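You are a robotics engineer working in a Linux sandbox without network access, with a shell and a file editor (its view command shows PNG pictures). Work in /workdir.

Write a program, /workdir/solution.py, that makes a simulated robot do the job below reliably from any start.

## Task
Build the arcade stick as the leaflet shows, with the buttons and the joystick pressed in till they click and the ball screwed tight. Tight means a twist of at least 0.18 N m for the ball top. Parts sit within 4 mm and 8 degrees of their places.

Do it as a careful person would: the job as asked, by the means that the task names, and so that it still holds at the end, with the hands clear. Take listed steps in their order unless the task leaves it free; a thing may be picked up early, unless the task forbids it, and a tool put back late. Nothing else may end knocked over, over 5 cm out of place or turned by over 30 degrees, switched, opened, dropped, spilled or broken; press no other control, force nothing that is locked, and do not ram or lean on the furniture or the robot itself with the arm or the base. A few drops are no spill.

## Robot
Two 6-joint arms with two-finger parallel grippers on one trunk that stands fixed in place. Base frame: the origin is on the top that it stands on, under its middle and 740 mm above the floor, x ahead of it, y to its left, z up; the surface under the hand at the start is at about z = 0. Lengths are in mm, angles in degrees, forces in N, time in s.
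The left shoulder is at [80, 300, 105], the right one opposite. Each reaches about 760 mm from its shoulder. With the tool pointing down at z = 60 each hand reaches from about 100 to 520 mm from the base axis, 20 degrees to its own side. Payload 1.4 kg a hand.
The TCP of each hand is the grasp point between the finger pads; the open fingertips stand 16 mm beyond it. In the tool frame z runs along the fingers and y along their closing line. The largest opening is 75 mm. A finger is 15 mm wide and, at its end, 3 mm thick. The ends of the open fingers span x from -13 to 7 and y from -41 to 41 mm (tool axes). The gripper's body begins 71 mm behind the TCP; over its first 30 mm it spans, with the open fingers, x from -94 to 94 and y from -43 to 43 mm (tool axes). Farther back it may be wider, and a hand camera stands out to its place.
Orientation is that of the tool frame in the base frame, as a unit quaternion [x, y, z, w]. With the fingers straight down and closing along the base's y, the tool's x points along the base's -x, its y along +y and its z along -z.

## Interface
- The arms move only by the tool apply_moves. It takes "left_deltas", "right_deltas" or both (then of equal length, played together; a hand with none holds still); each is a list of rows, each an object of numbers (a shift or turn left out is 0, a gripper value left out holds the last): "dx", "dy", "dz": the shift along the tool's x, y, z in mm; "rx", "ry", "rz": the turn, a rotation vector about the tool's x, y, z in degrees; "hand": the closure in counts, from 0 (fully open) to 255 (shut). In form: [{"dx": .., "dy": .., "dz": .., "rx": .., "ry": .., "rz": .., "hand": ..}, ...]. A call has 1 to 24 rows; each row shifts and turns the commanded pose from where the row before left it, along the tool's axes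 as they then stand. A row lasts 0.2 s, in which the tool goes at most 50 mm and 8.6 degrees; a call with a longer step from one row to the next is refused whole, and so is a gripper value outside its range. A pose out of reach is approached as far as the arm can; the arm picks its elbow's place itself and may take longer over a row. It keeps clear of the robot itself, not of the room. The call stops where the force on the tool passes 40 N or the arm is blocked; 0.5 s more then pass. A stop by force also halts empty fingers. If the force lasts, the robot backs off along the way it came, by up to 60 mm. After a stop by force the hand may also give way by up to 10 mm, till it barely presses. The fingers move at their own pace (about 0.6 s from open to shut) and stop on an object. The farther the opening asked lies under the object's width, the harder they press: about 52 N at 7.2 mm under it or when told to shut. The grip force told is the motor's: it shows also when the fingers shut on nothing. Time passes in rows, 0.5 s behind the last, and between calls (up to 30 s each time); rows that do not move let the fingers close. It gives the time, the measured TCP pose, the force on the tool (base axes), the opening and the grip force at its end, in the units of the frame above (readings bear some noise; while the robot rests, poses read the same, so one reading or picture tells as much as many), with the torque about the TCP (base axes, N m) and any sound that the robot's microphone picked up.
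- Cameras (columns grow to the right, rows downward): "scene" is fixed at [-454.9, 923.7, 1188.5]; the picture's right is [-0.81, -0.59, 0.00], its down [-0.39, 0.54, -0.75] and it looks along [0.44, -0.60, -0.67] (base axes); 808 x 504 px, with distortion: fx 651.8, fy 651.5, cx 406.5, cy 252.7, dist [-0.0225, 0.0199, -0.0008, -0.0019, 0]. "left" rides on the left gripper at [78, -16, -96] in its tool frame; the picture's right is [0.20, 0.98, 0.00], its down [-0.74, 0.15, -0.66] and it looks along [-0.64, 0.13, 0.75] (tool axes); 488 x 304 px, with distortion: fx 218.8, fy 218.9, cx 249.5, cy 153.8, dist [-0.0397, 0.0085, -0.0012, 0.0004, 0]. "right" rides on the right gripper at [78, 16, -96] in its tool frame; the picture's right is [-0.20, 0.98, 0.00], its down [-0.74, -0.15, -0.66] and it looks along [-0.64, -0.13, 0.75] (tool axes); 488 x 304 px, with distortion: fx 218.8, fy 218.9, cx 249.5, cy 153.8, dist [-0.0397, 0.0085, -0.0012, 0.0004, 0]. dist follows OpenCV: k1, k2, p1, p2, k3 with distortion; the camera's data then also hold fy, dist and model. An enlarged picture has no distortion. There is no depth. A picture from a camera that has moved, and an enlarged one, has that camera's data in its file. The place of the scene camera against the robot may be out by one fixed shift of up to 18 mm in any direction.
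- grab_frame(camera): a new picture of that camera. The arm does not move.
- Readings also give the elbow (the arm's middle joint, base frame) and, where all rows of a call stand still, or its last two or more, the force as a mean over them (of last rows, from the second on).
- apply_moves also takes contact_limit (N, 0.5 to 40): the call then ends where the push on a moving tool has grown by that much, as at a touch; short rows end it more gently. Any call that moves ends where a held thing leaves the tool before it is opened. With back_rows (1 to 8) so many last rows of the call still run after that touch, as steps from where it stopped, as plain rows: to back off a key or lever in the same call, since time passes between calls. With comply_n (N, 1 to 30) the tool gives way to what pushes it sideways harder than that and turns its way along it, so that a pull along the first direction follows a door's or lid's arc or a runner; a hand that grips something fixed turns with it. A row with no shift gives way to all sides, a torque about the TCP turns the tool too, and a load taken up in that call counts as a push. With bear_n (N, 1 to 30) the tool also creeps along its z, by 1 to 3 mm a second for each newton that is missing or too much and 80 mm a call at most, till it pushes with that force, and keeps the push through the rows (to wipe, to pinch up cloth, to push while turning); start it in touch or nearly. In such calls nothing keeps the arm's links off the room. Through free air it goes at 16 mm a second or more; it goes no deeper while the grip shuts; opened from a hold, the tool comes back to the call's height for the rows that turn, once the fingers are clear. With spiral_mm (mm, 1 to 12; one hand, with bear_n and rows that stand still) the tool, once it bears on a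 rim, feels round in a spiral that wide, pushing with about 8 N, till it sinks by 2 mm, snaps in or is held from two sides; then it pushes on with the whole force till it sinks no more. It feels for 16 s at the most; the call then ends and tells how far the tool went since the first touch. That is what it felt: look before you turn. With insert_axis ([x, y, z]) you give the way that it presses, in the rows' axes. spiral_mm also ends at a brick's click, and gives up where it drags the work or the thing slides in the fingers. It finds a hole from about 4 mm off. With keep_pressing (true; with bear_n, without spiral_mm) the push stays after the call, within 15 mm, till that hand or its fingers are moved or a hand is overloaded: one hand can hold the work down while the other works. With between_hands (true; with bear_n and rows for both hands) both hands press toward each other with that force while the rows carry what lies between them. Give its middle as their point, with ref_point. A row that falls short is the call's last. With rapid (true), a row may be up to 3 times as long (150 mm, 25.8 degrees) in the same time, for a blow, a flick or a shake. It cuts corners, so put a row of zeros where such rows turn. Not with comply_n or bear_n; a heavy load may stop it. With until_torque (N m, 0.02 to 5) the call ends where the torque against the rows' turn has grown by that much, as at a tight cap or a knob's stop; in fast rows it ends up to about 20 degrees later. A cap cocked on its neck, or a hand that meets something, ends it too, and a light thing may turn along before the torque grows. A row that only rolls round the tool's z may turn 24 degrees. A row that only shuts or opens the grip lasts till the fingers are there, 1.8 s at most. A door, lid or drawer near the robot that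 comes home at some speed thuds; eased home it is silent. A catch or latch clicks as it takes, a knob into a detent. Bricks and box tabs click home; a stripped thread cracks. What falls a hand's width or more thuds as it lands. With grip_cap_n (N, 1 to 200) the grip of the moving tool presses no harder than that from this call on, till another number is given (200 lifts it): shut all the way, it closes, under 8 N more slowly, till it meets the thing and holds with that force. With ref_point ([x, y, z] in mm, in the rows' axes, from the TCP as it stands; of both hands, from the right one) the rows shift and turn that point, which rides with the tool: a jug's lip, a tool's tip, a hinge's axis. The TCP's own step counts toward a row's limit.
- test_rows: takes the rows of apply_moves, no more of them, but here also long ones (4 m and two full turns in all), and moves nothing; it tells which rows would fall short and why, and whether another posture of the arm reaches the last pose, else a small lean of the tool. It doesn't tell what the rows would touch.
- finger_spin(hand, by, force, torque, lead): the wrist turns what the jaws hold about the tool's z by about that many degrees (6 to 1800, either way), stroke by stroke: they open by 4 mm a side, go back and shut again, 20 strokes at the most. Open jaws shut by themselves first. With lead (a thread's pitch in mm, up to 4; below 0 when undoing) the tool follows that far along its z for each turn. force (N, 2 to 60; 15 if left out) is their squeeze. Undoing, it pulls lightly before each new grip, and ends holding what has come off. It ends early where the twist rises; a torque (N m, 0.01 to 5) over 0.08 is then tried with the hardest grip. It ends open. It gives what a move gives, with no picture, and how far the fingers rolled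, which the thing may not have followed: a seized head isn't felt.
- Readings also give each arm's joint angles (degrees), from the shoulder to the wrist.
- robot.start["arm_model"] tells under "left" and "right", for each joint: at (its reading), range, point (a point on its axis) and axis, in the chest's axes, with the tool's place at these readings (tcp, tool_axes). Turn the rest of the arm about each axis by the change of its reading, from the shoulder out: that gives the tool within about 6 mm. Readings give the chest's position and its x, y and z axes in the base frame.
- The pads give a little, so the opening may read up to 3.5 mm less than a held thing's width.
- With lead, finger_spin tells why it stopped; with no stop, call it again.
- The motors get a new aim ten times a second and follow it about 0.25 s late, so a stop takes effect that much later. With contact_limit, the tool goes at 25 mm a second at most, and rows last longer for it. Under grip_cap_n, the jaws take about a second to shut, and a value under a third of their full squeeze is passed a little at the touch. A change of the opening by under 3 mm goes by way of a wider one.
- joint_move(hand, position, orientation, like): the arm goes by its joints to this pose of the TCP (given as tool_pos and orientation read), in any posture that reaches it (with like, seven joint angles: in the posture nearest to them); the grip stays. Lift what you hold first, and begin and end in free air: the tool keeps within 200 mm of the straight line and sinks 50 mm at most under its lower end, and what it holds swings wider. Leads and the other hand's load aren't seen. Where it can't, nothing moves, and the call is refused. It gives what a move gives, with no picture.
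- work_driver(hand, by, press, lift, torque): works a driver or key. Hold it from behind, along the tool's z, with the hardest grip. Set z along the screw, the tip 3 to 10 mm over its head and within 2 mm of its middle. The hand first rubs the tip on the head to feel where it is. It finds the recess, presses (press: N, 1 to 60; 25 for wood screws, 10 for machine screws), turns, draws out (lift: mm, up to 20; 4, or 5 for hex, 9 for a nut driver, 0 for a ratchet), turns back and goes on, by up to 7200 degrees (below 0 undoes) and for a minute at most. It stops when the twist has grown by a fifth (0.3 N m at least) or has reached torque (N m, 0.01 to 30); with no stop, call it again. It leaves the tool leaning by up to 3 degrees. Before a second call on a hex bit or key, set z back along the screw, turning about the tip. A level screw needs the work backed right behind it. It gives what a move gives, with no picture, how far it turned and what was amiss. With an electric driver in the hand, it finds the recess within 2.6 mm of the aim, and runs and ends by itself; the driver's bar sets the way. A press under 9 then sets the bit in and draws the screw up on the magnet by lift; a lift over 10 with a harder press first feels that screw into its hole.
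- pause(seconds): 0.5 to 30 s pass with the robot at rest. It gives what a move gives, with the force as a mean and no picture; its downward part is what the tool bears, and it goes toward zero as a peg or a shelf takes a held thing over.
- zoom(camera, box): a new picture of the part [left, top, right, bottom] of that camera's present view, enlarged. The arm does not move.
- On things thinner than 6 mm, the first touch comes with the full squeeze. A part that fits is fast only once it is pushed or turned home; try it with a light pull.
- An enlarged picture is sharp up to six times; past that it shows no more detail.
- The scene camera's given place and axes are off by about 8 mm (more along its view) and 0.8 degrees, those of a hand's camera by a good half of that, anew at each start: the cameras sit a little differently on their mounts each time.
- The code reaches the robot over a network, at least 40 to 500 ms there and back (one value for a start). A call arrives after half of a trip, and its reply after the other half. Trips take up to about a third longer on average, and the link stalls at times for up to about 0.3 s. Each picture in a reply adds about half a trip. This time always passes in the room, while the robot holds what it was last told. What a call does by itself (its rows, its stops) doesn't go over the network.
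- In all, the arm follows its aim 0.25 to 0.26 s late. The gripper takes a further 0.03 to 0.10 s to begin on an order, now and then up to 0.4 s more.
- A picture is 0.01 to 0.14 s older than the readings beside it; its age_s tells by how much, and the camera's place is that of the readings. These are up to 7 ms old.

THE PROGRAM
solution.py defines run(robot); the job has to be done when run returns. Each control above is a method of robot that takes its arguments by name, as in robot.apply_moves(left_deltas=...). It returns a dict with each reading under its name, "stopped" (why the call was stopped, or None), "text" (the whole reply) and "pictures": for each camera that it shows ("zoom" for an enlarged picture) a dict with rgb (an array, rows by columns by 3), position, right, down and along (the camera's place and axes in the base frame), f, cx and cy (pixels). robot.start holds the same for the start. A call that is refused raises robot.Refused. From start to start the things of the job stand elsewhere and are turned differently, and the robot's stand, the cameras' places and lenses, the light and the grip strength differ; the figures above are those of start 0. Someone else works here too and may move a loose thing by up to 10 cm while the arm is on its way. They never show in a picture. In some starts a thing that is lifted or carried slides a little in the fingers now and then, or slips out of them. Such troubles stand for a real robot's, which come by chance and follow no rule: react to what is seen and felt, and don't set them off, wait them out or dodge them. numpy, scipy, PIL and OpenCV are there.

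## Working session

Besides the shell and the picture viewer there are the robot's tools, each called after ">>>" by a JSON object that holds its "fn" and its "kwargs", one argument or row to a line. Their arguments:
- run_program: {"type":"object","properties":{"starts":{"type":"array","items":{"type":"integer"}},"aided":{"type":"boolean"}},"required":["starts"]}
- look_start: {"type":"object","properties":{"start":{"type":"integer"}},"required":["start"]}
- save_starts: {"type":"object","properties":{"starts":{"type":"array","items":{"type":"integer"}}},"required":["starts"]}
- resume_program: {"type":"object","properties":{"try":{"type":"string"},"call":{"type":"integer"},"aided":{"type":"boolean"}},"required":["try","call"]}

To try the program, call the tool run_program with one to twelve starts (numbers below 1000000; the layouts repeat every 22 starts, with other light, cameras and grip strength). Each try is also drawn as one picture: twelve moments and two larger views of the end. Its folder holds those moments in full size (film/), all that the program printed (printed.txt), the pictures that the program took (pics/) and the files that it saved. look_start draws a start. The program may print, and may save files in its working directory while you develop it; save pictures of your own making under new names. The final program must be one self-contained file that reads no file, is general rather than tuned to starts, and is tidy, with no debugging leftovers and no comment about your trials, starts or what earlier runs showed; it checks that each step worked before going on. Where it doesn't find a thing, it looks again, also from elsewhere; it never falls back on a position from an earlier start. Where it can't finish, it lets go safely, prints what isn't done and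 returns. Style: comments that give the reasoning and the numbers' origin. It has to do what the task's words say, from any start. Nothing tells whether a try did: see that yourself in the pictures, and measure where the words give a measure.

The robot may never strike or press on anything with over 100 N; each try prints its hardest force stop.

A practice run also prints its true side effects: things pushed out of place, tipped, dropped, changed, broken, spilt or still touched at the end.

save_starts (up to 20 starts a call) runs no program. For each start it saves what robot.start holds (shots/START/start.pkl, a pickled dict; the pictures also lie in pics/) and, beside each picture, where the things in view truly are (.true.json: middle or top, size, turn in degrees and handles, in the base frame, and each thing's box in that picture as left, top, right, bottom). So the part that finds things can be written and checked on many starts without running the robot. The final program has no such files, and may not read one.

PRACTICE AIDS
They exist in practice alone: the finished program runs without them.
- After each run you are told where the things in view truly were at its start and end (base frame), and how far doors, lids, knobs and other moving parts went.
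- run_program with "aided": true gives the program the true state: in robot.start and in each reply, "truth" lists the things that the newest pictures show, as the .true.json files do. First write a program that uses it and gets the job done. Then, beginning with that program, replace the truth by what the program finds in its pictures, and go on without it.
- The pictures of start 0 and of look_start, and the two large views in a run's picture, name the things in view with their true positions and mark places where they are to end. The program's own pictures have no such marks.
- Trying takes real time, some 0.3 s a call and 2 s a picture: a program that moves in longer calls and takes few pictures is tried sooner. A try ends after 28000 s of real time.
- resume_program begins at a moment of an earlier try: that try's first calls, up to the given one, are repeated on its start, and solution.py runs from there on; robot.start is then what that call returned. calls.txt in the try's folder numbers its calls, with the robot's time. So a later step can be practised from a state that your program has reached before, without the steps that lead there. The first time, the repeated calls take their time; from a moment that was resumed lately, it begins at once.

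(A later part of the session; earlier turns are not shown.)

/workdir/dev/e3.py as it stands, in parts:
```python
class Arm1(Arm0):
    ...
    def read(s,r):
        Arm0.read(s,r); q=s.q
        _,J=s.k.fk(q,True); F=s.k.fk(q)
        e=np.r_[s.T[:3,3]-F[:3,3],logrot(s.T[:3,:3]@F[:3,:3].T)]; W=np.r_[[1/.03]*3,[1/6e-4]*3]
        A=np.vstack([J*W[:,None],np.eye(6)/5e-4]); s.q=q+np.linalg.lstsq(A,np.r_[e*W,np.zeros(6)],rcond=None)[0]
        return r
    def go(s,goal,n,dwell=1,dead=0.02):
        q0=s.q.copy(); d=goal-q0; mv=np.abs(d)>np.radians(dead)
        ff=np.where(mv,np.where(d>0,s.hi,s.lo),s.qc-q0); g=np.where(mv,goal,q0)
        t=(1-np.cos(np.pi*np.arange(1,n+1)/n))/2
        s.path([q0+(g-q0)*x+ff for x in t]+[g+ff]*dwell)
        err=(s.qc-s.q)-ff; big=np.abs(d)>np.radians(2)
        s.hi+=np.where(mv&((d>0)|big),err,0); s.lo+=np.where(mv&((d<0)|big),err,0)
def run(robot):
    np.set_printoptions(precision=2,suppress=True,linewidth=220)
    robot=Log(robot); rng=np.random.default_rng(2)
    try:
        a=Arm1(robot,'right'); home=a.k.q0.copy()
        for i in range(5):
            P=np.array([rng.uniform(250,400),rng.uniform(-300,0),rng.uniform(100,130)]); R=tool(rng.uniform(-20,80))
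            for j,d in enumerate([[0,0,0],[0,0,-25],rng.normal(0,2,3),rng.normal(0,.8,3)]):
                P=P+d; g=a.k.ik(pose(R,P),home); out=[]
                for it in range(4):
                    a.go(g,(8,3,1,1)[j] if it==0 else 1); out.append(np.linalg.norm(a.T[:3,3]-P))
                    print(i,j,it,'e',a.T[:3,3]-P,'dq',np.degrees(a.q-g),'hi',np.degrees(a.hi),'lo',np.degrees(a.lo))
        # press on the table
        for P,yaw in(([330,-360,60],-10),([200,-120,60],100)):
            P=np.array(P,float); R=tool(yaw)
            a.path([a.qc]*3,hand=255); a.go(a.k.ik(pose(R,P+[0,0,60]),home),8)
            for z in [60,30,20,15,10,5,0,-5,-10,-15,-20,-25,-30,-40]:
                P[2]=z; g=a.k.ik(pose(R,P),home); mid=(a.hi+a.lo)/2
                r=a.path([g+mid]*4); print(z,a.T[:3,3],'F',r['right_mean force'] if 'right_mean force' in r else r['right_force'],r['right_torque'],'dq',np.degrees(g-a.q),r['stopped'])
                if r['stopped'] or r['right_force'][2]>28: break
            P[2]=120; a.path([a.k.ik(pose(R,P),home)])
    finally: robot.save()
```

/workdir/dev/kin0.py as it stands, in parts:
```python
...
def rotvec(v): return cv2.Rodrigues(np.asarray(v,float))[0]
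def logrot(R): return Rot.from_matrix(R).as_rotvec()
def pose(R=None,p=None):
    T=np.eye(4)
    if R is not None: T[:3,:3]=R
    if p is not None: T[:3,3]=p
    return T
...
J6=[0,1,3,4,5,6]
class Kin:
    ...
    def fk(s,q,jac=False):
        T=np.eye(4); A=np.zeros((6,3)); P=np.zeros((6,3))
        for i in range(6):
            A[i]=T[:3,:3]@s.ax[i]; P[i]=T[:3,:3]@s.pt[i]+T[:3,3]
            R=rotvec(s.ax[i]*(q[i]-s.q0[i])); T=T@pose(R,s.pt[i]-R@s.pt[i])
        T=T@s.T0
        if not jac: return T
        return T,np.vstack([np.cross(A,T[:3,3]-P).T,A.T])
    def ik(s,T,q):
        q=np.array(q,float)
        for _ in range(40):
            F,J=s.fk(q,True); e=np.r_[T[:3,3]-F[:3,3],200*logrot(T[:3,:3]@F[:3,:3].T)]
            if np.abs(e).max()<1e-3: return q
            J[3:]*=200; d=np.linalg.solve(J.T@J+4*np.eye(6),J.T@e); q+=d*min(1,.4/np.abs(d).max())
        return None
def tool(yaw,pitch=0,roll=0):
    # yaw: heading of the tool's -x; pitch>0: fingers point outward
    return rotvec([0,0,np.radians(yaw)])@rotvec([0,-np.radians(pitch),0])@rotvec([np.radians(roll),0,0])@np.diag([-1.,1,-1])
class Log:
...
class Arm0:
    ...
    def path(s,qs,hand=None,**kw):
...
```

```bash
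cd /workdir; head -80 runs/010_start2/printed.txt | cut -c1-150
```

```text
0 0 0 e [ 0.96 -2.25 -1.03] dq [-0.43  0.15  0.08 -0.1   0.23  0.09] hi [0.73 0.85 0.92 0.75 0.42 0.81] lo [ 0.13 -1.15 -1.08 -0.55 -0.65 -0.99]
0 0 1 e [-0.84  0.55  1.67] dq [ 0.28 -0.43  0.01  0.03  0.01 -0.59] hi [0.44 0.85 0.92 0.72 0.42 0.81] lo [ 0.13 -0.71 -1.1  -0.55 -0.66 -0.4 ]
0 0 2 e [0.66 0.65 0.47] dq [ 0.07 -0.23  0.07 -0.28 -0.02  0.11] hi [0.44 1.08 0.92 0.72 0.42 0.7 ] lo [ 0.06 -0.71 -1.1  -0.27 -0.66 -0.4 ]
0 0 3 e [-0.84  0.25 -0.93] dq [ 0.05  0.4  -0.11  0.32 -0.09  0.04] hi [0.44 0.68 0.92 0.39 0.42 0.7 ] lo [ 0.01 -0.71 -0.98 -0.27 -0.66 -0.45]
0 1 0 e [-0.14 -0.15  2.57] dq [ 0.02 -0.08 -0.51  0.61  0.07 -0.02] hi [ 0.44  0.68  1.42 -0.21  0.35  0.7 ] lo [-0.01 -0.63 -0.48 -0.88 -0.66 -0.43]
0 1 1 e [-1.24  0.45 -2.03] dq [ 0.13 -0.03  0.53 -0.36 -0.09 -0.07] hi [ 0.44  0.71  0.9  -0.21  0.35  0.7 ] lo [-0.14 -0.63 -0.48 -0.52 -0.57 -0.43]
0 1 2 e [-0.64 -0.05 -2.13] dq [ 0.01  0.03  0.47 -0.35  0.05  0.3 ] hi [0.44 0.68 0.9  0.14 0.3  0.4 ] lo [-0.16 -0.63 -0.95 -0.52 -0.57 -0.43]
0 1 3 e [1.86 0.65 0.47] dq [-0.02  0.01 -0.18 -0.25 -0.01  0.18] hi [0.44 0.68 0.9  0.39 0.3  0.4 ] lo [-0.16 -0.65 -0.76 -0.52 -0.56 -0.61]
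0 2 0 e [ 0.46  0.76 -0.88] dq [ 0.07  0.47 -0.24  0.1  -0.09  0.04] hi [0.37 0.2  0.9  0.29 0.3  0.36] lo [-0.16 -0.65 -0.52 -0.52 -0.56 -0.61]
0 2 1 e [ 0.86 -0.34 -0.58] dq [-0.11  0.36 -0.22  0.06 -0.   -0.15] hi [0.37 0.2  1.12 0.29 0.3  0.36] lo [-0.04 -1.01 -0.52 -0.58 -0.56 -0.46]
0 2 2 e [-0.54 -0.04 -2.98] dq [ 0.05  0.3   0.41 -0.36  0.02 -0.07] hi [0.32 0.2  0.71 0.29 0.3  0.43] lo [-0.04 -1.31 -0.52 -0.22 -0.56 -0.46]
0 2 3 e [-0.64 -0.14 -0.18] dq [-0.1  -0.31  0.36 -0.24 -0.17 -0.03] hi [0.32 0.2  0.71 0.53 0.3  0.47] lo [ 0.06 -1.   -0.88 -0.22 -0.39 -0.46]
0 3 0 e [-0.96 -0.16  0.17] dq [ 0.02 -0.34  0.3  -0.1  -0.02  0.01] hi [0.31 0.54 0.71 0.63 0.32 0.46] lo [ 0.06 -1.   -1.19 -0.22 -0.39 -0.46]
0 3 1 e [-0.06  0.24  0.87] dq [ 0.04 -0.29  0.07 -0.08 -0.04 -0.03] hi [0.31 0.83 0.71 0.71 0.36 0.46] lo [ 0.06 -1.   -1.26 -0.22 -0.39 -0.46]
0 3 2 e [0.84 0.44 0.97] dq [ 0.02  0.21 -0.44  0.26 -0.02  0.01] hi [0.31 0.61 0.71 0.44 0.39 0.45] lo [ 0.03 -1.   -0.82 -0.22 -0.39 -0.46]
0 3 3 e [1.24 0.64 1.27] dq [ 0.02  0.11 -0.42  0.15 -0.03  0.12] hi [0.31 0.61 1.13 0.44 0.42 0.45] lo [ 0.01 -1.1  -0.82 -0.38 -0.39 -0.46]
1 0 0 e [-0.94  1.48 -0.78] dq [ 0.33 -0.23  0.43 -0.33  0.06  0.37] hi [-0.03  0.85  0.7   0.78  0.36  0.08] lo [-0.32 -0.87 -1.25 -0.04 -0.39 -0.83]
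1 0 1 e [ 0.56  0.08 -0.08] dq [ 0.05 -0.02  0.02 -0.09 -0.02 -0.59] hi [-0.03  0.86  0.7   0.87  0.36  0.08] lo [-0.37 -0.87 -1.27 -0.04 -0.37 -0.24]
1 0 2 e [ 0.26 -0.32  0.42] dq [ 0.01  0.04 -0.13  0.15  0.04 -0.48] hi [-0.03  0.86  0.7   0.72  0.32  0.56] lo [-0.38 -0.87 -1.27 -0.04 -0.37 -0.24]
1 0 3 e [-1.04 -0.22 -0.28] dq [-0.   -0.09  0.19  0.05 -0.01  0.  ] hi [-0.03  0.86  0.51  0.72  0.32  0.56] lo [-0.38 -0.78 -1.27 -0.09 -0.36 -0.24]
1 1 0 e [-0.64 -0.02  1.22] dq [-0.04 -0.07 -0.19  0.35 -0.06  0.2 ] hi [-0.03  0.93  0.7   0.36  0.32  0.56] lo [-0.38 -0.78 -1.07 -0.44 -0.36 -0.24]
1 1 1 e [0.26 0.28 0.02] dq [ 0.06  0.07 -0.08  0.01  0.06  0.08] hi [-0.09  0.86  0.78  0.36  0.26  0.56] lo [-0.38 -0.78 -1.07 -0.45 -0.36 -0.32]
1 1 2 e [0.36 0.08 0.42] dq [-0.03  0.03 -0.14  0.06 -0.02  0.11] hi [-0.09  0.86  0.92  0.36  0.26  0.56] lo [-0.35 -0.81 -1.07 -0.45 -0.33 -0.43]
1 1 3 e [ 0.26 -0.32 -0.18] dq [-0.01  0.03  0.02 -0.05  0.09 -0.11] hi [-0.08  0.86  0.91  0.36  0.17  0.56] lo [-0.35 -0.83 -1.07 -0.4  -0.33 -0.32]
1 2 0 e [ 0.95  0.58 -0.57] dq [ 0.04  0.27 -0.2  -0.06 -0.01  0.18] hi [-0.08  0.59  0.91  0.43  0.17  0.38] lo [-0.38 -0.83 -0.88 -0.4  -0.32 -0.32]
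1 2 1 e [-0.55  0.08 -1.17] dq [ 0.    0.18  0.08  0.   -0.04  0.11] hi [-0.08  0.59  0.82  0.43  0.17  0.38] lo [-0.39 -1.01 -0.88 -0.4  -0.32 -0.43]
1 2 2 e [1.05 0.18 1.23] dq [-0.01  0.27 -0.59  0.39  0.03  0.1 ] hi [-0.08  0.59  0.82  0.43  0.14  0.38] lo [-0.39 -1.28 -0.29 -0.4  -0.32 -0.53]
1 2 3 e [-0.35 -0.02  0.43] dq [-0.01 -0.15  0.06  0.01 -0.01  0.1 ] hi [-0.08  0.59  0.76  0.43  0.14  0.38] lo [-0.39 -1.13 -0.29 -0.41 -0.31 -0.64]
1 3 0 e [ 0.44 -0.12  0.34] dq [-0.08 -0.01 -0.09  0.01 -0.08 -0.17] hi [-0.01  0.6   0.85  0.43  0.14  0.38] lo [-0.39 -1.13 -0.29 -0.42 -0.31 -0.47]
1 3 1 e [ 0.34 -0.02  0.24] dq [-0.01  0.05 -0.11  0.06 -0.01 -0.15] hi [0.   0.6  0.96 0.43 0.15 0.52] lo [-0.39 -1.13 -0.29 -0.42 -0.31 -0.47]
1 3 2 e [-1.36 -0.12 -1.56] dq [ 0.1  -0.07  0.48 -0.21  0.07 -0.09] hi [0.   0.6  0.48 0.43 0.15 0.61] lo [-0.39 -1.06 -0.29 -0.21 -0.31 -0.47]
1 3 3 e [-1.96 -0.92 -1.96] dq [-0.09 -0.01  0.52 -0.09 -0.04 -0.17] hi [0.   0.61 0.48 0.52 0.15 0.78] lo [-0.3  -1.06 -0.82 -0.21 -0.27 -0.47]
2 0 0 e [-1.89 -4.22 -0.34] dq [-0.55 -0.9   1.15 -0.32 -0.05  0.29] hi [ 0.55  1.51 -0.67  0.84  0.21  0.49] lo [ 0.25 -0.16 -1.97  0.11 -0.27 -0.76]
2 0 1 e [ 0.51  0.08 -0.54] dq [-0.05  0.16 -0.06 -0.02 -0.06 -0.24] hi [ 0.6   1.36 -0.67  0.86  0.27  0.49] lo [ 0.25 -0.16 -1.91  0.11 -0.27 -0.52]
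2 0 2 e [-0.79  0.88 -0.04] dq [ 0.24  0.07 -0.06  0.12 -0.02 -0.1 ] hi [ 0.36  1.36 -0.61  0.75  0.28  0.59] lo [ 0.25 -0.23 -1.91  0.11 -0.27 -0.52]
2 0 3 e [-0.59  1.08 -0.14] dq [ 0.22  0.11 -0.09  0.08 -0.03  0.05] hi [ 0.36  1.36 -0.52  0.75  0.28  0.53] lo [ 0.03 -0.34 -1.91  0.03 -0.27 -0.52]
2 1 0 e [2.01 2.08 2.86] dq [ 0.09  0.41 -1.18  0.61 -0.03 -0.06] hi [0.36 0.94 0.66 0.13 0.32 0.53] lo [-0.06 -0.34 -0.72 -0.58 -0.27 -0.46]
2 1 1 e [ 0.51  0.08 -2.04] dq [-0.06  0.37  0.05 -0.17 -0.02  0.  ] hi [0.36 0.94 0.62 0.13 0.34 0.53] lo [-0.   -0.71 -0.72 -0.41 -0.27 -0.46]
2 1 2 e [-0.39  0.88 -1.54] dq [ 0.23  0.32  0.01 -0.05  0.09  0.07] hi [0.13 0.94 0.62 0.19 0.24 0.53] lo [-0.   -1.03 -0.74 -0.41 -0.27 -0.46]
2 1 3 e [0.21 0.68 0.96] dq [ 0.08 -0.22 -0.01 -0.12 -0.   -0.  ] hi [0.13 0.94 0.62 0.31 0.24 0.53] lo [-0.09 -0.81 -0.74 -0.41 -0.27 -0.46]
2 2 0 e [-0.47 -1.79 -2.35] dq [-0.22  0.01  0.57 -0.27 -0.03 -0.2 ] hi [0.35 0.94 0.62 0.58 0.24 0.74] lo [-0.09 -0.81 -1.31 -0.41 -0.27 -0.46]
2 2 1 e [ 0.53 -0.59  1.05] dq [-0.15  0.01 -0.25  0.21  0.08  0.27] hi [0.5  0.94 0.62 0.36 0.16 0.46] lo [-0.09 -0.81 -1.06 -0.41 -0.27 -0.46]
2 2 2 e [0.93 0.21 0.95] dq [-0.08 -0.03 -0.21  0.02 -0.04 -0.15] hi [0.58 0.94 0.83 0.36 0.16 0.46] lo [-0.09 -0.81 -1.06 -0.43 -0.22 -0.32]
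2 2 3 e [ 0.13  0.41 -0.05] dq [ 0.06  0.04 -0.05 -0.02 -0.01 -0.09] hi [0.52 0.9  0.88 0.36 0.17 0.55] lo [-0.09 -0.81 -1.06 -0.41 -0.22 -0.32]
2 3 0 e [-1.86 -1.8  -0.55] dq [-0.09 -0.12  0.35  0.23 -0.01  0.05] hi [0.52 0.9  0.53 0.36 0.17 0.5 ] lo [ 0.   -0.69 -1.06 -0.64 -0.22 -0.32]
2 3 1 e [-0.46  0.2  -0.25] dq [ 0.08 -0.03  0.1  -0.04 -0.02 -0.04] hi [0.44 0.94 0.53 0.36 0.17 0.5 ] lo [ 0.   -0.69 -1.16 -0.59 -0.22 -0.27]
2 3 2 e [ 0.54 -0.4   0.65] dq [-0.14 -0.04 -0.11  0.06 -0.01 -0.02] hi [0.44 0.98 0.53 0.3  0.18 0.52] lo [ 0.14 -0.69 -1.05 -0.59 -0.22 -0.27]
2 3 3 e [ 0.34  0.9  -0.25] dq [ 0.12  0.11 -0.08 -0.09  0.02 -0.02] hi [0.31 0.87 0.61 0.3  0.18 0.54] lo [ 0.14 -0.69 -1.05 -0.5  -0.22 -0.27]
3 0 0 e [-0.09  0.47 -0.19] dq [ 0.01 -0.42  0.58 -0.64 -0.07  0.14] hi [0.3  1.3  0.03 0.94 0.18 0.4 ] lo [ 0.13 -0.27 -1.63  0.14 -0.15 -0.41]
3 0 1 e [-0.29  0.07 -0.29] dq [-0.    0.08 -0.03  0.06 -0.08  0.04] hi [0.3  1.22 0.03 0.88 0.26 0.4 ] lo [ 0.13 -0.27 -1.59  0.14 -0.15 -0.46]
3 0 2 e [-0.19  0.27  0.31] dq [ 0.05  0.02 -0.1   0.07 -0.01  0.  ] hi [0.3  1.22 0.13 0.88 0.27 0.4 ] lo [ 0.13 -0.29 -1.59  0.07 -0.15 -0.46]
3 0 3 e [-0.09  0.27  0.31] dq [ 0.04  0.01 -0.09  0.04  0.02  0.06] hi [0.3  1.22 0.22 0.88 0.27 0.4 ] lo [ 0.09 -0.29 -1.59  0.03 -0.15 -0.46]
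3 1 0 e [-0.59 -0.43  0.71] dq [ 0.04  0.12 -0.28  0.45  0.02  0.05] hi [0.3  1.22 0.5  0.43 0.27 0.4 ] lo [ 0.05 -0.4  -1.31 -0.42 -0.15 -0.51]
3 1 1 e [ 0.21  0.57 -0.39] dq [ 0.03  0.15 -0.13 -0.01  0.01  0.05] hi [0.3  1.22 0.63 0.43 0.27 0.4 ] lo [ 0.03 -0.55 -1.31 -0.41 -0.15 -0.56]
3 1 2 e [ 0.21  0.67 -0.39] dq [ 0.04  0.13 -0.1  -0.05  0.01  0.05] hi [0.3  1.22 0.73 0.43 0.27 0.4 ] lo [-0.01 -0.68 -1.31 -0.41 -0.15 -0.62]
3 1 3 e [-1.69 -1.73 -2.29] dq [ 0.04  0.05  0.56 -0.01  0.01  0.06] hi [0.3  1.22 0.17 0.44 0.27 0.4 ] lo [-0.05 -0.73 -1.31 -0.41 -0.15 -0.67]
3 2 0 e [-1.11 -1.   -1.05] dq [ 0.03 -0.02  0.33  0.01 -0.01  0.09] hi [0.3  1.24 0.17 0.44 0.27 0.4 ] lo [-0.08 -0.73 -1.65 -0.41 -0.15 -0.77]
3 2 1 e [0.79 1.   0.55] dq [ 0.    0.08 -0.27 -0.02  0.01 -0.01] hi [0.3  1.16 0.17 0.44 0.27 0.4 ] lo [-0.08 -0.73 -1.37 -0.41 -0.15 -0.75]
3 2 2 e [0.29 0.5  1.15] dq [ 0.02  0.   -0.28  0.16  0.01 -0.01] hi [0.3  1.16 0.45 0.28 0.27 0.4 ] lo [-0.08 -0.73 -1.37 -0.41 -0.15 -0.75]
3 2 3 e [0.39 0.8  0.65] dq [ 0.04 -0.01 -0.17 -0.03  0.03  0.05] hi [0.3  1.16 0.62 0.28 0.27 0.4 ] lo [-0.12 -0.73 -1.37 -0.37 -0.15 -0.75]
3 3 0 e [-0.6   0.5  -0.42] dq [ 0.11  0.04  0.04 -0.05 -0.01  0.07] hi [0.3  1.16 0.58 0.28 0.27 0.4 ] lo [-0.24 -0.77 -1.37 -0.33 -0.14 -0.82]
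3 3 1 e [-0.3  -0.2   0.08] dq [ 0.02  0.02 -0.03  0.12 -0.03 -0.11] hi [0.3  1.16 0.58 0.17 0.27 0.4 ] lo [-0.25 -0.79 -1.34 -0.33 -0.14 -0.7 ]
3 3 2 e [-0.4  -0.2  -0.12] dq [-0.   -0.01  0.05  0.03 -0.02  0.24] hi [0.3  1.16 0.53 0.17 0.29 0.16] lo [-0.25 -0.79 -1.34 -0.36 -0.14 -0.7 ]
3 3 3 e [0.5  1.   0.88] dq [ 0.05  0.02 -0.26  0.    0.07  0.14] hi [0.3  1.16 0.53 0.17 0.29 0.16] lo [-0.25 -0.79 -1.08 -0.36 -0.14 -0.85]
4 0 0 e [ 0.26  0.08 -0.38] dq [ 0.06 -0.54  0.86 -0.82  0.   -0.58] hi [ 0.24  1.71 -0.33  0.99  0.29  0.74] lo [-0.31 -0.24 -1.95  0.46 -0.14 -0.27]
4 0 1 e [ 0.36  0.78 -0.08] dq [ 0.05  0.3  -0.45  0.23 -0.02  0.18] hi [ 0.24  1.4  -0.33  0.76  0.29  0.57] lo [-0.36 -0.24 -1.49  0.46 -0.14 -0.27]
4 0 2 e [0.46 0.48 0.72] dq [ 0.05  0.26 -0.57  0.34  0.1   0.18] hi [0.24 1.4  0.24 0.76 0.2  0.57] lo [-0.41 -0.5  -1.49  0.12 -0.14 -0.45]
4 0 3 e [0.36 0.58 0.62] dq [ 0.03  0.23 -0.51  0.3  -0.    0.17] hi [0.24 1.4  0.75 0.76 0.2  0.57] lo [-0.44 -0.74 -1.49 -0.18 -0.14 -0.61]
4 1 0 e [-1.84 -2.22 -5.08] dq [-0.12  0.53  0.54  0.11  0.01 -0.28] hi [0.24 1.4  0.21 0.65 0.2  0.57] lo [-0.32 -1.26 -2.04 -0.28 -0.14 -0.34]
4 1 1 e [3.96 2.38 2.62] dq [ 0.04  0.26 -1.16 -0.03  0.01 -0.16] hi [0.21 1.4  0.21 0.65 0.2  0.72] lo [-0.32 -1.52 -0.88 -0.26 -0.14 -0.34]
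4 1 2 e [-0.94 -1.12  1.62] dq [-0.1  -0.4   0.25  0.1  -0.01  0.16] hi [ 0.21  1.4  -0.04  0.55  0.2   0.56] lo [-0.22 -1.12 -0.88 -0.26 -0.14 -0.34]
4 1 3 e [-0.54  0.68 -1.28] dq [ 0.12 -0.04  0.36 -0.31  0.01  0.14] hi [ 0.09  1.44 -0.04  0.55  0.2   0.56] lo [-0.22 -1.12 -1.24  0.05 -0.14 -0.48]
4 2 0 e [ 1.39  0.25 -0.91] dq [-0.08  0.63 -0.74  0.36 -0.01  0.01] hi [ 0.17  0.82 -0.04  0.19  0.2   0.55] lo [-0.22 -1.12 -0.5   0.05 -0.14 -0.48]
4 2 1 e [1.59 0.75 1.99] dq [-0.05  0.2  -0.82  0.35  0.01  0.28] hi [0.22 0.82 0.78 0.19 0.2  0.55] lo [-0.22 -1.32 -0.5  -0.3  -0.14 -0.48]
4 2 2 e [-0.01 -0.05  0.69] dq [-0.05  0.18 -0.4   0.39 -0.04  0.18] hi [0.27 0.82 1.18 0.19 0.2  0.55] lo [-0.22 -1.5  -0.5  -0.68 -0.14 -0.66]
4 2 3 e [-0.61 -0.85 -0.01] dq [-0.06  0.14 -0.15  0.36  0.   -0.05] hi [0.33 0.82 1.33 0.19 0.19 0.55] lo [-0.22 -1.63 -0.5  -1.04 -0.14 -0.61]
4 3 0 e [ 0.93 -0.16  0.49] dq [-0.04 -0.18  0.11 -0.27  0.08 -0.11] hi [0.33 0.82 1.33 0.19 0.19 0.55] lo [-0.18 -1.46 -0.61 -0.77 -0.14 -0.49]
4 3 1 e [-1.07  1.64 -0.31] dq [ 0.25 -0.09  0.2  -0.16 -0.03  0.35] hi [0.08 0.9  1.33 0.35 0.19 0.21] lo [-0.18 -1.46 -0.81 -0.77 -0.11 -0.49]
4 3 2 e [-0.37  0.14 -0.11] dq [ 0.01 -0.07  0.13 -0.06 -0.02  0.23] hi [0.08 0.97 1.33 0.41 0.21 0.21] lo [-0.19 -1.46 -0.94 -0.77 -0.11 -0.73]
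4 3 3 e [-0.27 -0.26 -0.11] dq [-0.04 -0.07  0.14 -0.05 -0.01  0.15] hi [0.08 1.04 1.33 0.46 0.21 0.21] lo [-0.19 -1.46 -1.09 -0.77 -0.11 -0.88]
```

```bash
cd /workdir; python3 - <<'E'
s=open('dev/e3.py').read()
s=s[:s.index('def run')]+'''def run(robot):
    np.set_printoptions(precision=2,suppress=True,linewidth=220)
    robot=Log(robot); rng=np.random.default_rng(2); out=[]
    try:
        a=Arm1(robot,'right'); home=a.k.q0.copy()
        for P,yaw in(([380,-100,130],30),):
            g=a.k.ik(pose(tool(yaw),P),home); a.go(g,8); amp=np.radians([.8,2,2,1.3,1,1.3])
            for t in list(np.arange(0,-1.01,-.1))+list(np.arange(-1,1.01,.05))+list(np.arange(1,-1.01,-.05)):
                a.path([g+amp*t]); out.append((0,a.qc-g,a.q-g))
            for rep in range(8):
                for sg in (1,-1):
                    e=amp*rng.uniform(-.15,.15,6); b=g+e-sg*amp*1.5; f=g+e+sg*amp*.5
                    a.path([b,b,(b+f)/2,f,f]); out.append((sg,a.qc-g,a.q-g))
            for k in (1,-1):
                print(np.degrees([o[1]-o[2] for o in out if o[0]==k]))
    finally: pickle.dump(out,open('out.pkl','wb'))
'''
open('dev/e4.py','w').write(s)
E
cat dev/kin0.py dev/e4.py > solution.py
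```

```text
(no output)
```

>>> {"fn": "run_program", "kwargs": {
  "starts": [1]
}}

```text
start 1: the program ran to its end; ended at 140 s after 111 calls; force stops 0; side effects: none; picture: runs/011_start1/film.png
truly, at the start (base frame, mm): arcade stick case middle [325.0, -27.0, 26.0], turned -89.0 degrees; dust washer middle [271.0, 185.0, 15.0], turned -100.0 degrees; shaft sleeve middle [202.0, -115.0, 16.0], turned -12.0 degrees; joystick unit middle [464.0, 199.0, 37.0], turned -131.0 degrees; ball top middle [113.0, 170.0, 16.0], turned 3.0 degrees; red arcade button middle [477.0, -5.0, 15.0], turned -49.0 degrees; yellow arcade button middle [264.0, -240.0, 15.0], turned 35.0 degrees; green arcade button middle [323.0, -270.0, 15.0], turned 97.0 degrees; blue arcade button middle [471.0, -268.0, 15.0], turned 3.0 degrees; green arcade button middle [206.0, -342.0, 15.0], turned -6.0 degrees; blue arcade button middle [413.0, -243.0, 15.0], turned 156.0 degrees; red arcade button middle [479.0, -126.0, 15.0], turned 96.0 degrees; yellow arcade button middle [426.0, -356.0, 15.0], turned -169.0 degrees; small orange button middle [145.0, -28.0, 15.0], turned 26.0 degrees; small purple button middle [488.0, 67.0, 15.0], turned -170.0 degrees; boot stick middle [367.0, 319.0, 29.0], turned -90.0 degrees
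truly, at the end (base frame, mm): arcade stick case middle [325.0, -27.0, 26.0], turned -89.0 degrees; dust washer middle [271.0, 185.0, 15.0], turned -100.0 degrees; shaft sleeve middle [202.0, -115.0, 16.0], turned -12.0 degrees; joystick unit middle [464.0, 199.0, 37.0], turned -131.0 degrees; ball top middle [113.0, 170.0, 16.0], turned 3.0 degrees; red arcade button middle [477.0, -5.0, 15.0], turned -49.0 degrees; yellow arcade button middle [264.0, -240.0, 15.0], turned 35.0 degrees; green arcade button middle [323.0, -270.0, 15.0], turned 97.0 degrees; blue arcade button middle [471.0, -268.0, 15.0], turned 3.0 degrees; blue arcade button middle [413.0, -243.0, 15.0], turned 156.0 degrees; red arcade button middle [479.0, -126.0, 15.0], turned 96.0 degrees; small orange button middle [145.0, -28.0, 15.0], turned 26.0 degrees; small purple button middle [488.0, 67.0, 15.0], turned -170.0 degrees; boot stick middle [367.0, 319.0, 29.0], turned -90.0 degrees; memory module middle [367.0, 355.0, 28.0], turned -90.0 degrees; memory module middle [367.0, 395.0, 28.0], turned -90.0 degrees
[[ 0.33  1.96 -1.26  2.03  0.62  0.64]
 [ 0.37  2.55 -2.27  2.55  0.72  0.78]
 [ 0.33  2.63 -2.23  2.7   0.71  0.67]
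 [ 0.32  2.37 -1.83  2.25  0.62  0.62]
 [ 0.33  2.17 -1.52  2.16  0.63  0.54]
 [ 0.51  1.78 -0.99  1.85  0.86  0.72]
 [ 0.34  2.01 -1.43  2.14  0.65  0.77]
 [ 0.19  1.99 -1.2   2.03  0.65  0.67]]
[[-0.25  0.47 -3.39  1.   -0.56 -0.33]
 [-0.07  0.69 -3.57  1.27 -0.44 -0.36]
 [-0.14  0.72 -3.48  1.38 -0.68 -0.36]
 [-0.17  0.23 -3.37  1.12 -0.61 -0.24]
 [-0.17  0.09 -2.84  1.   -0.53 -0.47]
 [-0.1   0.29 -3.32  1.34 -0.57 -0.4 ]
 [-0.15  0.23 -3.18  1.15 -0.54 -0.43]
 [-0.27  0.6  -3.91  1.55 -0.76 -0.57]]
```

```bash
cd /workdir; python3 - <<'E'
import pickle,numpy as np,cv2,glob
o=pickle.load(open(sorted(glob.glob('runs/*_start1/out.pkl'))[-1],'rb'))
A=np.degrees([x[1] for x in o if x[0]==0]);Q=np.degrees([x[2] for x in o if x[0]==0])
W=np.full((700,1200,3),255,np.uint8)
for j in range(6):
    amp=np.abs(A[:,j]).max(); c=np.array([200+400*(j%3),175+350*(j//3)]); s=160/amp
    p=(c+np.c_[A[:,j],-Q[:,j]]*s).astype(int)
    cv2.line(W,tuple(c+[-160,160]),tuple(c+[160,-160]),(200,200,200))
    cv2.polylines(W,[p],False,(255,0,0)); [cv2.circle(W,tuple(x),2,(0,0,255),-1) for x in p]
    cv2.putText(W,'J%d amp %.1f'%(j+1,amp),tuple(c+[-170,-140]),0,.6,(0,0,0),1)
cv2.imwrite('tmp/a.png',W)
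E
```

```text
(no output)
```

View /workdir/tmp/a.png

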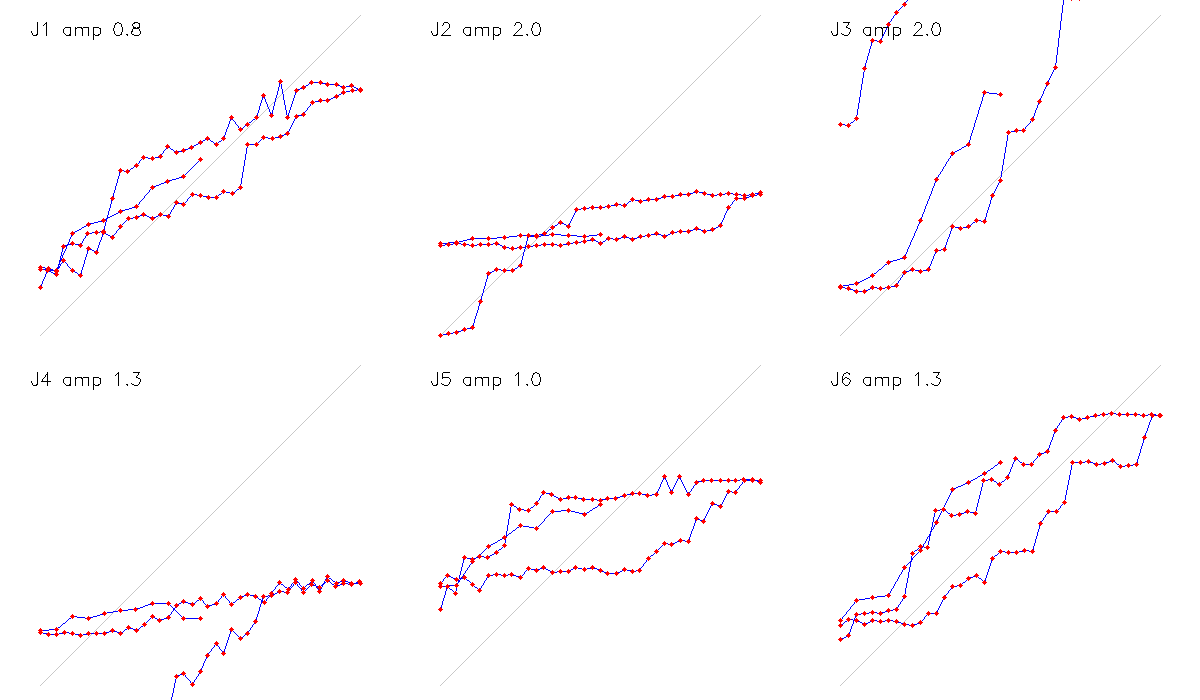

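```bash
cd /workdir; python3 - <<'E'
import sys; sys.path.insert(0,'dev')
from kin0 import *
np.set_printoptions(precision=2,suppress=True,linewidth=220)
o=pickle.load(open('runs/011_start1/out.pkl','rb'))
st=pickle.load(open('shots/1/start.pkl','rb')); k=Kin(st,'right'); g=k.ik(pose(tool(30),[380,-100,130]),k.q0); print(np.degrees(g))
for i,(s,a,q) in enumerate(o):
    if i%3 and not 30<i<56: continue
    A=k.fk(g+a);Q=k.fk(g+q)
    print(i,s,'cmd',A[:3,3],'meas-cmd',Q[:3,3]-A[:3,3],np.degrees(logrot(Q[:3,:3]@A[:3,:3].T)),'q',np.degrees(q),'lag',np.degrees(a-q))
E
sed -n '20,24p' runs/011_start1/calls.txt | cut -c1-300
```

```text
[31.8  35.8  56.26 87.94 90.    1.81]
0 0 cmd [ 380. -100.  130.] meas-cmd [-0.7  0.2  0.5] [ 0.15 -0.49 -0.43] q [ 0.08 -0.75  1.01 -0.76  0.13  0.51] lag [-0.08  0.75 -1.01  0.76 -0.13 -0.51]
3 0 cmd [383.35 -99.13 135.65] meas-cmd [-1.85 -0.48 -2.44] [-0.57  0.21 -0.51] q [-0.06 -0.74  0.26 -0.64  0.09  0.29] lag [-0.18  0.14 -0.86  0.25 -0.39 -0.68]
6 0 cmd [386.63 -98.33 141.43] meas-cmd [-0.73  0.14 -3.23] [-0.76  0.29 -0.21] q [-0.23 -0.79 -1.03 -0.72 -0.08 -0.35] lag [-0.25 -0.41 -0.17 -0.06 -0.52 -0.43]
9 0 cmd [389.84 -97.61 147.36] meas-cmd [-2.05 -0.61 -7.66] [-1.31  1.22 -0.35] q [-0.48 -0.84 -1.36 -0.85 -0.38 -0.62] lag [-0.24 -0.96 -0.44 -0.32 -0.52 -0.55]
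12 0 cmd [390.36 -97.5  148.36] meas-cmd [-2.19 -0.73 -8.27] [-1.47  1.28 -0.21] q [-0.47 -0.87 -1.42 -0.89 -0.32 -0.77] lag [-0.29 -1.03 -0.48 -0.34 -0.63 -0.46]
15 0 cmd [388.78 -97.84 145.37] meas-cmd [-0.7  -0.38 -5.28] [-0.91  0.71 -0.13] q [-0.48 -0.88 -1.41 -0.88 -0.37 -0.78] lag [-0.16 -0.72 -0.19 -0.16 -0.43 -0.26]
18 0 cmd [387.17 -98.21 142.41] meas-cmd [ 0.62  0.29 -2.51] [-0.46  0.1   0.05] q [-0.39 -0.86 -1.38 -0.88 -0.31 -0.79] lag [-0.13 -0.44  0.08  0.03 -0.34 -0.06]
21 0 cmd [385.54 -98.59 139.49] meas-cmd [1.25 1.17 0.01] [ 0.02 -0.38  0.27] q [-0.26 -0.9  -1.2  -0.88 -0.33 -0.79] lag [-0.14 -0.1   0.2   0.23 -0.17  0.14]
24 0 cmd [383.9  -98.99 136.6 ] meas-cmd [1.7  1.29 1.7 ] [ 0.32 -0.69  0.22] q [-0.2  -0.87 -0.93 -0.81 -0.26 -0.59] lag [-0.08  0.17  0.23  0.35 -0.09  0.14]
27 0 cmd [382.24 -99.41 133.75] meas-cmd [2.35 1.21 3.46] [ 0.7  -0.98  0.13] q [-0.21 -0.86 -0.65 -0.75 -0.29 -0.44] lag [0.05 0.46 0.25 0.49 0.09 0.18]
30 0 cmd [380.56 -99.85 130.93] meas-cmd [2.15 1.45 4.57] [ 0.94 -1.11  0.15] q [-0.1  -0.8  -0.25 -0.64 -0.27 -0.27] lag [0.06 0.7  0.15 0.58 0.22 0.21]
31 0 cmd [ 380. -100.  130.] meas-cmd [2.   1.2  5.19] [ 1.04 -1.15  0.12] q [-0.1  -0.86 -0.07 -0.6  -0.28 -0.22] lag [0.1  0.86 0.07 0.6  0.28 0.22]
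32 0 cmd [ 379.44 -100.15  129.07] meas-cmd [1.16 0.45 3.53] [ 0.92 -0.83  0.14] q [-0.11 -0.8   0.53 -0.66 -0.3  -0.22] lag [ 0.15  0.9  -0.43  0.73  0.35  0.29]
33 0 cmd [ 378.87 -100.31  128.15] meas-cmd [1.54 0.51 4.46] [ 1.09 -0.99  0.16] q [-0.11 -0.81  0.56 -0.63 -0.3  -0.22] lag [ 0.19  1.01 -0.36  0.76  0.4   0.35]
34 0 cmd [ 378.3  -100.46  127.23] meas-cmd [1.8  0.66 5.18] [ 1.19 -1.11  0.2 ] q [-0.08 -0.77  0.55 -0.56 -0.28 -0.21] lag [ 0.2   1.07 -0.25  0.76  0.43  0.4 ]
35 0 cmd [ 377.73 -100.62  126.31] meas-cmd [2.25 0.71 5.78] [ 1.38 -1.28  0.22] q [-0.09 -0.81  0.7  -0.65 -0.29 -0.21] lag [ 0.25  1.21 -0.3   0.91  0.49  0.47]
36 0 cmd [ 377.16 -100.78  125.4 ] meas-cmd [1.83 0.67 5.7 ] [ 1.39 -1.21  0.05] q [-0.06 -0.77  0.92 -0.59 -0.28  0.01] lag [ 0.26  1.27 -0.42  0.91  0.53  0.31]
37 0 cmd [ 376.59 -100.94  124.49] meas-cmd [1.01 1.43 5.72] [ 1.37 -1.22  0.18] q [ 0.15 -0.76  1.15 -0.56 -0.21  0.11] lag [ 0.09  1.36 -0.55  0.95  0.51  0.28]
38 0 cmd [ 376.01 -101.11  123.59] meas-cmd [1.17 1.2  5.72] [ 1.41 -1.26  0.21] q [ 0.15 -0.73  1.34 -0.58 -0.17  0.11] lag [ 0.13  1.43 -0.64  1.04  0.52  0.35]
39 0 cmd [ 375.44 -101.27  122.69] meas-cmd [-0.75 -0.03  3.61] [ 1.12 -0.79  0.19] q [ 0.19 -0.76  2.25 -0.63 -0.12  0.18] lag [ 0.13  1.56 -1.45  1.15  0.52  0.34]
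40 0 cmd [ 374.86 -101.44  121.79] meas-cmd [-0.46  0.24  4.41] [ 1.25 -0.92 -0.11] q [ 0.18 -0.72  2.22 -0.56 -0.12  0.5 ] lag [ 0.18  1.62 -1.32  1.14  0.57  0.08]
41 0 cmd [ 374.28 -101.61  120.9 ] meas-cmd [-0.19  0.21  5.3 ] [ 1.36 -1.04 -0.09] q [ 0.19 -0.7   2.22 -0.46 -0.1   0.51] lag [ 0.21  1.7  -1.22  1.11  0.6   0.14]
42 0 cmd [ 373.7  -101.78  120.01] meas-cmd [0.5  0.58 6.08] [ 1.57 -1.27 -0.06] q [ 0.21 -0.71  2.23 -0.52 -0.1   0.52] lag [ 0.23  1.81 -1.13  1.24  0.65  0.2 ]
43 0 cmd [ 373.12 -101.96  119.13] meas-cmd [0.38 0.46 6.38] [ 1.51 -1.34  0.08] q [ 0.29 -0.67  2.36 -0.45  0.04  0.49] lag [ 0.19  1.87 -1.16  1.23  0.56  0.29]
44 0 cmd [ 372.54 -102.13  118.25] meas-cmd [0.57 0.53 6.75] [ 1.67 -1.45  0.1 ] q [ 0.3  -0.71  2.55 -0.52  0.02  0.5 ] lag [ 0.22  2.01 -1.25  1.36  0.63  0.35]
45 0 cmd [ 371.95 -102.31  117.37] meas-cmd [0.86 0.62 7.44] [ 1.71 -1.61  0.16] q [ 0.36 -0.68  2.57 -0.45  0.13  0.52] lag [ 0.2   2.08 -1.17  1.36  0.57  0.39]
46 0 cmd [ 371.36 -102.49  116.5 ] meas-cmd [0.32 0.19 6.31] [ 1.68 -1.42  0.24] q [ 0.37 -0.63  3.05 -0.54  0.12  0.48] lag [ 0.23  2.13 -1.55  1.52  0.63  0.5 ]
47 0 cmd [ 370.78 -102.67  115.63] meas-cmd [ 0.12 -0.43  5.27] [ 1.5  -1.21  0.26] q [ 0.37 -0.41  3.24 -0.42  0.21  0.48] lag [ 0.27  2.01 -1.64  1.46  0.59  0.56]
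48 0 cmd [ 370.19 -102.86  114.76] meas-cmd [0.9  0.05 5.44] [ 1.67 -1.36  0.29] q [ 0.39 -0.29  3.22 -0.47  0.2   0.49] lag [ 0.29  1.99 -1.52  1.58  0.65  0.62]
49 0 cmd [ 369.6  -103.04  113.9 ] meas-cmd [1.   0.03 5.9 ] [ 1.71 -1.48  0.11] q [ 0.41 -0.29  3.34 -0.45  0.28  0.71] lag [ 0.31  2.09 -1.54  1.62  0.62  0.46]
50 0 cmd [ 369.   -103.23  113.05] meas-cmd [1.59 0.42 6.47] [ 1.88 -1.67 -0.04] q [ 0.42 -0.25  3.35 -0.48  0.28  0.89] lag [ 0.34  2.15 -1.45  1.71  0.67  0.35]
51 0 cmd [ 368.41 -103.42  112.19] meas-cmd [2.09 0.61 7.22] [ 2.05 -1.83 -0.01] q [ 0.43 -0.25  3.37 -0.47  0.28  0.89] lag [ 0.37  2.25 -1.37  1.77  0.72  0.41]
52 0 cmd [ 368.41 -103.42  112.19] meas-cmd [2.08 0.61 7.12] [ 2.05 -1.8  -0.02] q [ 0.42 -0.22  3.36 -0.46  0.27  0.89] lag [ 0.38  2.22 -1.36  1.76  0.73  0.41]
53 0 cmd [ 369.   -103.23  113.05] meas-cmd [1.28 0.43 6.16] [ 1.83 -1.6  -0.02] q [ 0.45 -0.25  3.43 -0.48  0.28  0.89] lag [ 0.31  2.15 -1.53  1.72  0.67  0.34]
54 0 cmd [ 369.6  -103.04  113.9 ] meas-cmd [0.69 0.14 5.31] [ 1.64 -1.4  -0.04] q [ 0.44 -0.25  3.44 -0.48  0.29  0.89] lag [ 0.28  2.05 -1.64  1.65  0.61  0.28]
55 0 cmd [ 370.19 -102.86  114.76] meas-cmd [0.19 0.15 4.44] [ 1.47 -1.23 -0.06] q [ 0.45 -0.24  3.41 -0.5   0.28  0.9 ] lag [ 0.23  1.94 -1.71  1.6   0.57  0.21]
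57 0 cmd [ 371.36 -102.49  116.5 ] meas-cmd [-0.99 -0.12  2.71] [ 1.1  -0.85 -0.09] q [ 0.46 -0.24  3.41 -0.5   0.28  0.9 ] lag [ 0.14  1.74 -1.91  1.48  0.47  0.07]
60 0 cmd [ 373.12 -101.96  119.13] meas-cmd [-2.63 -0.85  0.09] [ 0.54 -0.24 -0.18] q [ 0.42 -0.21  3.37 -0.47  0.27  0.89] lag [ 0.06  1.41 -2.17  1.25  0.33 -0.11]
63 0 cmd [ 374.86 -101.44  121.79] meas-cmd [-3.66 -1.65 -2.28] [ 0.13  0.24 -0.37] q [ 0.3  -0.27  3.36 -0.57  0.2   0.88] lag [ 0.06  1.17 -2.46  1.16  0.25 -0.29]
66 0 cmd [ 376.59 -100.94  124.49] meas-cmd [-3.89 -1.77 -4.89] [-0.19  0.5  -0.2 ] q [ 0.25 -0.31  3.31 -0.88  0.18  0.6 ] lag [-0.01  0.91 -2.71  1.27  0.12 -0.21]
69 0 cmd [ 378.3  -100.46  127.23] meas-cmd [-4.61 -2.24 -7.13] [-0.58  0.85 -0.23] q [ 0.18 -0.38  3.25 -1.04  0.18  0.49] lag [-0.06  0.68 -2.95  1.24 -0.03 -0.3 ]
72 0 cmd [ 380. -100.  130.] meas-cmd [-5.18 -2.21 -9.2 ] [-0.91  1.16 -0.16] q [ 0.16 -0.41  3.07 -1.19  0.15  0.33] lag [-0.16  0.41 -3.07  1.19 -0.15 -0.33]
75 0 cmd [381.68 -99.56 132.81] meas-cmd [ -5.77  -2.64 -11.11] [-1.31  1.51 -0.06] q [ 0.11 -0.44  2.85 -1.23  0.17  0.09] lag [-0.23  0.14 -3.15  1.04 -0.32 -0.29]
78 0 cmd [383.35 -99.13 135.65] meas-cmd [ -5.34  -2.06 -11.75] [-1.43  1.39 -0.15] q [ 0.08 -0.65  2.53 -1.54  0.19  0.08] lag [-0.32  0.05 -3.13  1.15 -0.49 -0.47]
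81 0 cmd [385.   -98.72 138.52] meas-cmd [ -5.91  -2.2  -13.33] [-1.67  1.69 -0.04] q [ 0.02 -0.76  2.33 -1.64  0.09 -0.18] lag [-0.38 -0.14 -3.23  1.05 -0.54 -0.41]
84 0 cmd [386.63 -98.33 141.43] meas-cmd [ -4.73  -2.78 -13.13] [-1.47  1.52 -0.02] q [-0.28 -1.19  2.13 -2.06 -0.13 -0.58] lag [-0.2  -0.01 -3.33  1.28 -0.47 -0.2 ]
87 0 cmd [388.24 -97.96 144.38] meas-cmd [ -4.18  -2.25 -12.09] [-1.39  1.24 -0.04] q [-0.35 -1.58  1.67 -2.29 -0.19 -0.72] lag [-0.25  0.08 -3.17  1.31 -0.56 -0.25]
90 0 cmd [389.84 -97.61 147.36] meas-cmd [-2.54 -0.99 -9.07] [-0.93  0.69 -0.25] q [-0.5  -1.97  0.71 -2.43 -0.43 -0.73] lag [-0.22  0.17 -2.51  1.26 -0.47 -0.44]
93 1 cmd [ 374.48 -101.95  120.85] meas-cmd [3.42 1.14 5.95] [ 1.98 -1.97  0.3 ] q [ 0.01 -1.08  2.45 -1.54 -0.09  0.1 ] lag [ 0.33  1.96 -1.26  2.03  0.62  0.64]
96 -1 cmd [385.91 -98.87 141.02] meas-cmd [-5.4  -3.93 -9.62] [-1.2   1.15 -0.31] q [-0.36 -1.88  2.48 -1.92  0.06 -0.18] lag [-0.07  0.69 -3.57  1.27 -0.44 -0.36]
99 1 cmd [ 373.9  -102.18  119.8 ] meas-cmd [2.4  0.59 6.3 ] [ 2.02 -2.02  0.28] q [ 0.08 -1.32  3.05 -1.62 -0.    0.08] lag [ 0.32  2.37 -1.83  2.25  0.62  0.62]
102 -1 cmd [385.26 -98.99 137.55] meas-cmd [ -4.38  -2.72 -10.46] [-1.36  1.22 -0.31] q [-0.25 -0.8   1.89 -1.55  0.01 -0.3 ] lag [-0.17  0.09 -2.84  1.   -0.53 -0.47]
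105 1 cmd [ 374.13 -101.82  120.39] meas-cmd [3.35 1.01 5.61] [ 2.01 -1.94  0.42] q [ 0.12 -0.97  2.5  -1.48 -0.01 -0.23] lag [ 0.34  2.01 -1.43  2.14  0.65  0.77]
108 -1 cmd [386.02 -97.32 140.  ] meas-cmd [ -5.63  -3.47 -11.61] [-1.55  1.11 -0.33] q [-0.02 -1.63  2.8  -2.38  0.23 -0.13] lag [-0.27  0.6  -3.91  1.55 -0.76 -0.57]
20 23.8 s apply_moves
21 24.9 s apply_moves
22 26.0 s apply_moves
23 27.2 s apply_moves
24 28.3 s apply_moves
```

```bash
cd /workdir; python3 - <<'E'
import sys; sys.path.insert(0,'dev')
from kin0 import *
st=pickle.load(open('shots/1/start.pkl','rb')); k=Kin(st,'right')
for pitch in (0,15):
  print('pitch',pitch,'(J2/J3/J4) vs wrist-line radius; J6=90 so TCP radius = r')
  print('    ',' '.join('%11d'%r for r in range(100,560,50)))
  for z in (20,60,80,100,120,140,170,200):
    row=[]
    for r in range(100,560,50):
        R=rotvec([0,-np.radians(pitch),0])@tool(90); q=k.ik(pose(R,[60+r,-300,z]),np.radians([0,30,80,60,90,-90])) ; 
        if q is None: q=k.ik(pose(R,[60+r,-300,z]),np.radians([0,30,80,60,90,90]))
        row.append('%3d/%3d/%3d'%tuple(np.degrees(q[1:4])) if q is not None else '     -     ')
    print('%4d'%z,' '.join(row))
E
sed -i 's/(\[380,-100,130\],30),/([330,-140,90],30),/' dev/e4.py; cat dev/kin0.py dev/e4.py > solution.py
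```

```text
pitch 0 (J2/J3/J4) vs wrist-line radius; J6=90 so TCP radius = r
             100         150         200         250         300         350         400         450         500         550
  20 -36/153/ 63 -22/146/ 55  -9/138/ 51   1/127/ 50  11/116/ 52  21/103/ 55  31/ 87/ 60  43/ 68/ 68  61/ 36/ 82      -     
  60 -38/144/ 73 -25/138/ 66 -13/131/ 62  -1/121/ 60   8/110/ 61  19/ 97/ 63  30/ 81/ 68  42/ 60/ 76      -           -     
  80 -38/140/ 77 -25/134/ 71 -14/127/ 66  -2/117/ 65   7/106/ 65  18/ 93/ 68  29/ 77/ 73  43/ 55/ 81      -           -     
 100 -37/135/ 82 -26/130/ 75 -14/122/ 71  -3/113/ 69   7/102/ 70  17/ 89/ 72  29/ 72/ 77  44/ 49/ 86      -           -     
 120 -37/130/ 86 -25/125/ 80 -14/118/ 76  -3/109/ 74   6/ 98/ 74  17/ 85/ 77  29/ 67/ 82  46/ 40/ 92      -           -     
 140 -36/125/ 90 -25/120/ 84 -14/113/ 80  -3/105/ 78   6/ 93/ 79  18/ 80/ 81  30/ 62/ 87  50/ 27/101      -           -     
 170 -34/117/ 96 -24/113/ 90 -13/106/ 87  -3/ 97/ 85   7/ 86/ 86  19/ 71/ 89  33/ 50/ 95      -           -           -     
 200 -31/109/102 -22/104/ 97 -12/ 98/ 94  -1/ 89/ 92   9/ 77/ 93  21/ 61/ 97  39/ 33/107      -           -           -     
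pitch 15 (J2/J3/J4) vs wrist-line radius; J6=90 so TCP radius = r
             100         150         200         250         300         350         400         450         500         550
  20 -54/159/ 63 -39/156/ 49 -24/149/ 40 -11/141/ 35   0/131/ 33   9/120/ 34  19/107/ 37  29/ 92/ 42  40/ 74/ 49  55/ 48/ 60
  60 -53/150/ 71 -41/147/ 59 -27/142/ 51 -15/134/ 46  -4/125/ 43   6/114/ 44  16/101/ 46  27/ 86/ 50  39/ 67/ 57  56/ 37/ 71
  80 -52/145/ 75 -41/143/ 64 -28/137/ 56 -16/130/ 51  -5/121/ 48   5/111/ 48  15/ 98/ 50  26/ 83/ 54  39/ 63/ 62  60/ 25/ 78
 100 -51/140/ 79 -40/138/ 68 -28/133/ 60 -17/126/ 55  -6/117/ 53   4/107/ 53  15/ 94/ 55  26/ 79/ 59  39/ 58/ 66      -     
 120 -50/135/ 82 -40/133/ 72 -28/128/ 65 -17/122/ 60  -6/113/ 57   4/103/ 57  15/ 90/ 59  26/ 74/ 63  40/ 52/ 72      -     
 140 -48/130/ 85 -39/128/ 76 -28/124/ 69 -17/117/ 65  -6/109/ 62   4/ 98/ 62  15/ 85/ 64  27/ 69/ 68  42/ 44/ 77      -     
 170 -45/122/ 90 -37/120/ 82 -27/116/ 76 -16/110/ 71  -6/101/ 69   4/ 91/ 69  15/ 78/ 71  28/ 60/ 76  50/ 23/ 91      -     
 200 -42/114/ 96 -34/112/ 88 -25/108/ 82 -15/102/ 78  -4/ 93/ 76   5/ 83/ 76  17/ 68/ 78  32/ 47/ 85      -           -     
```

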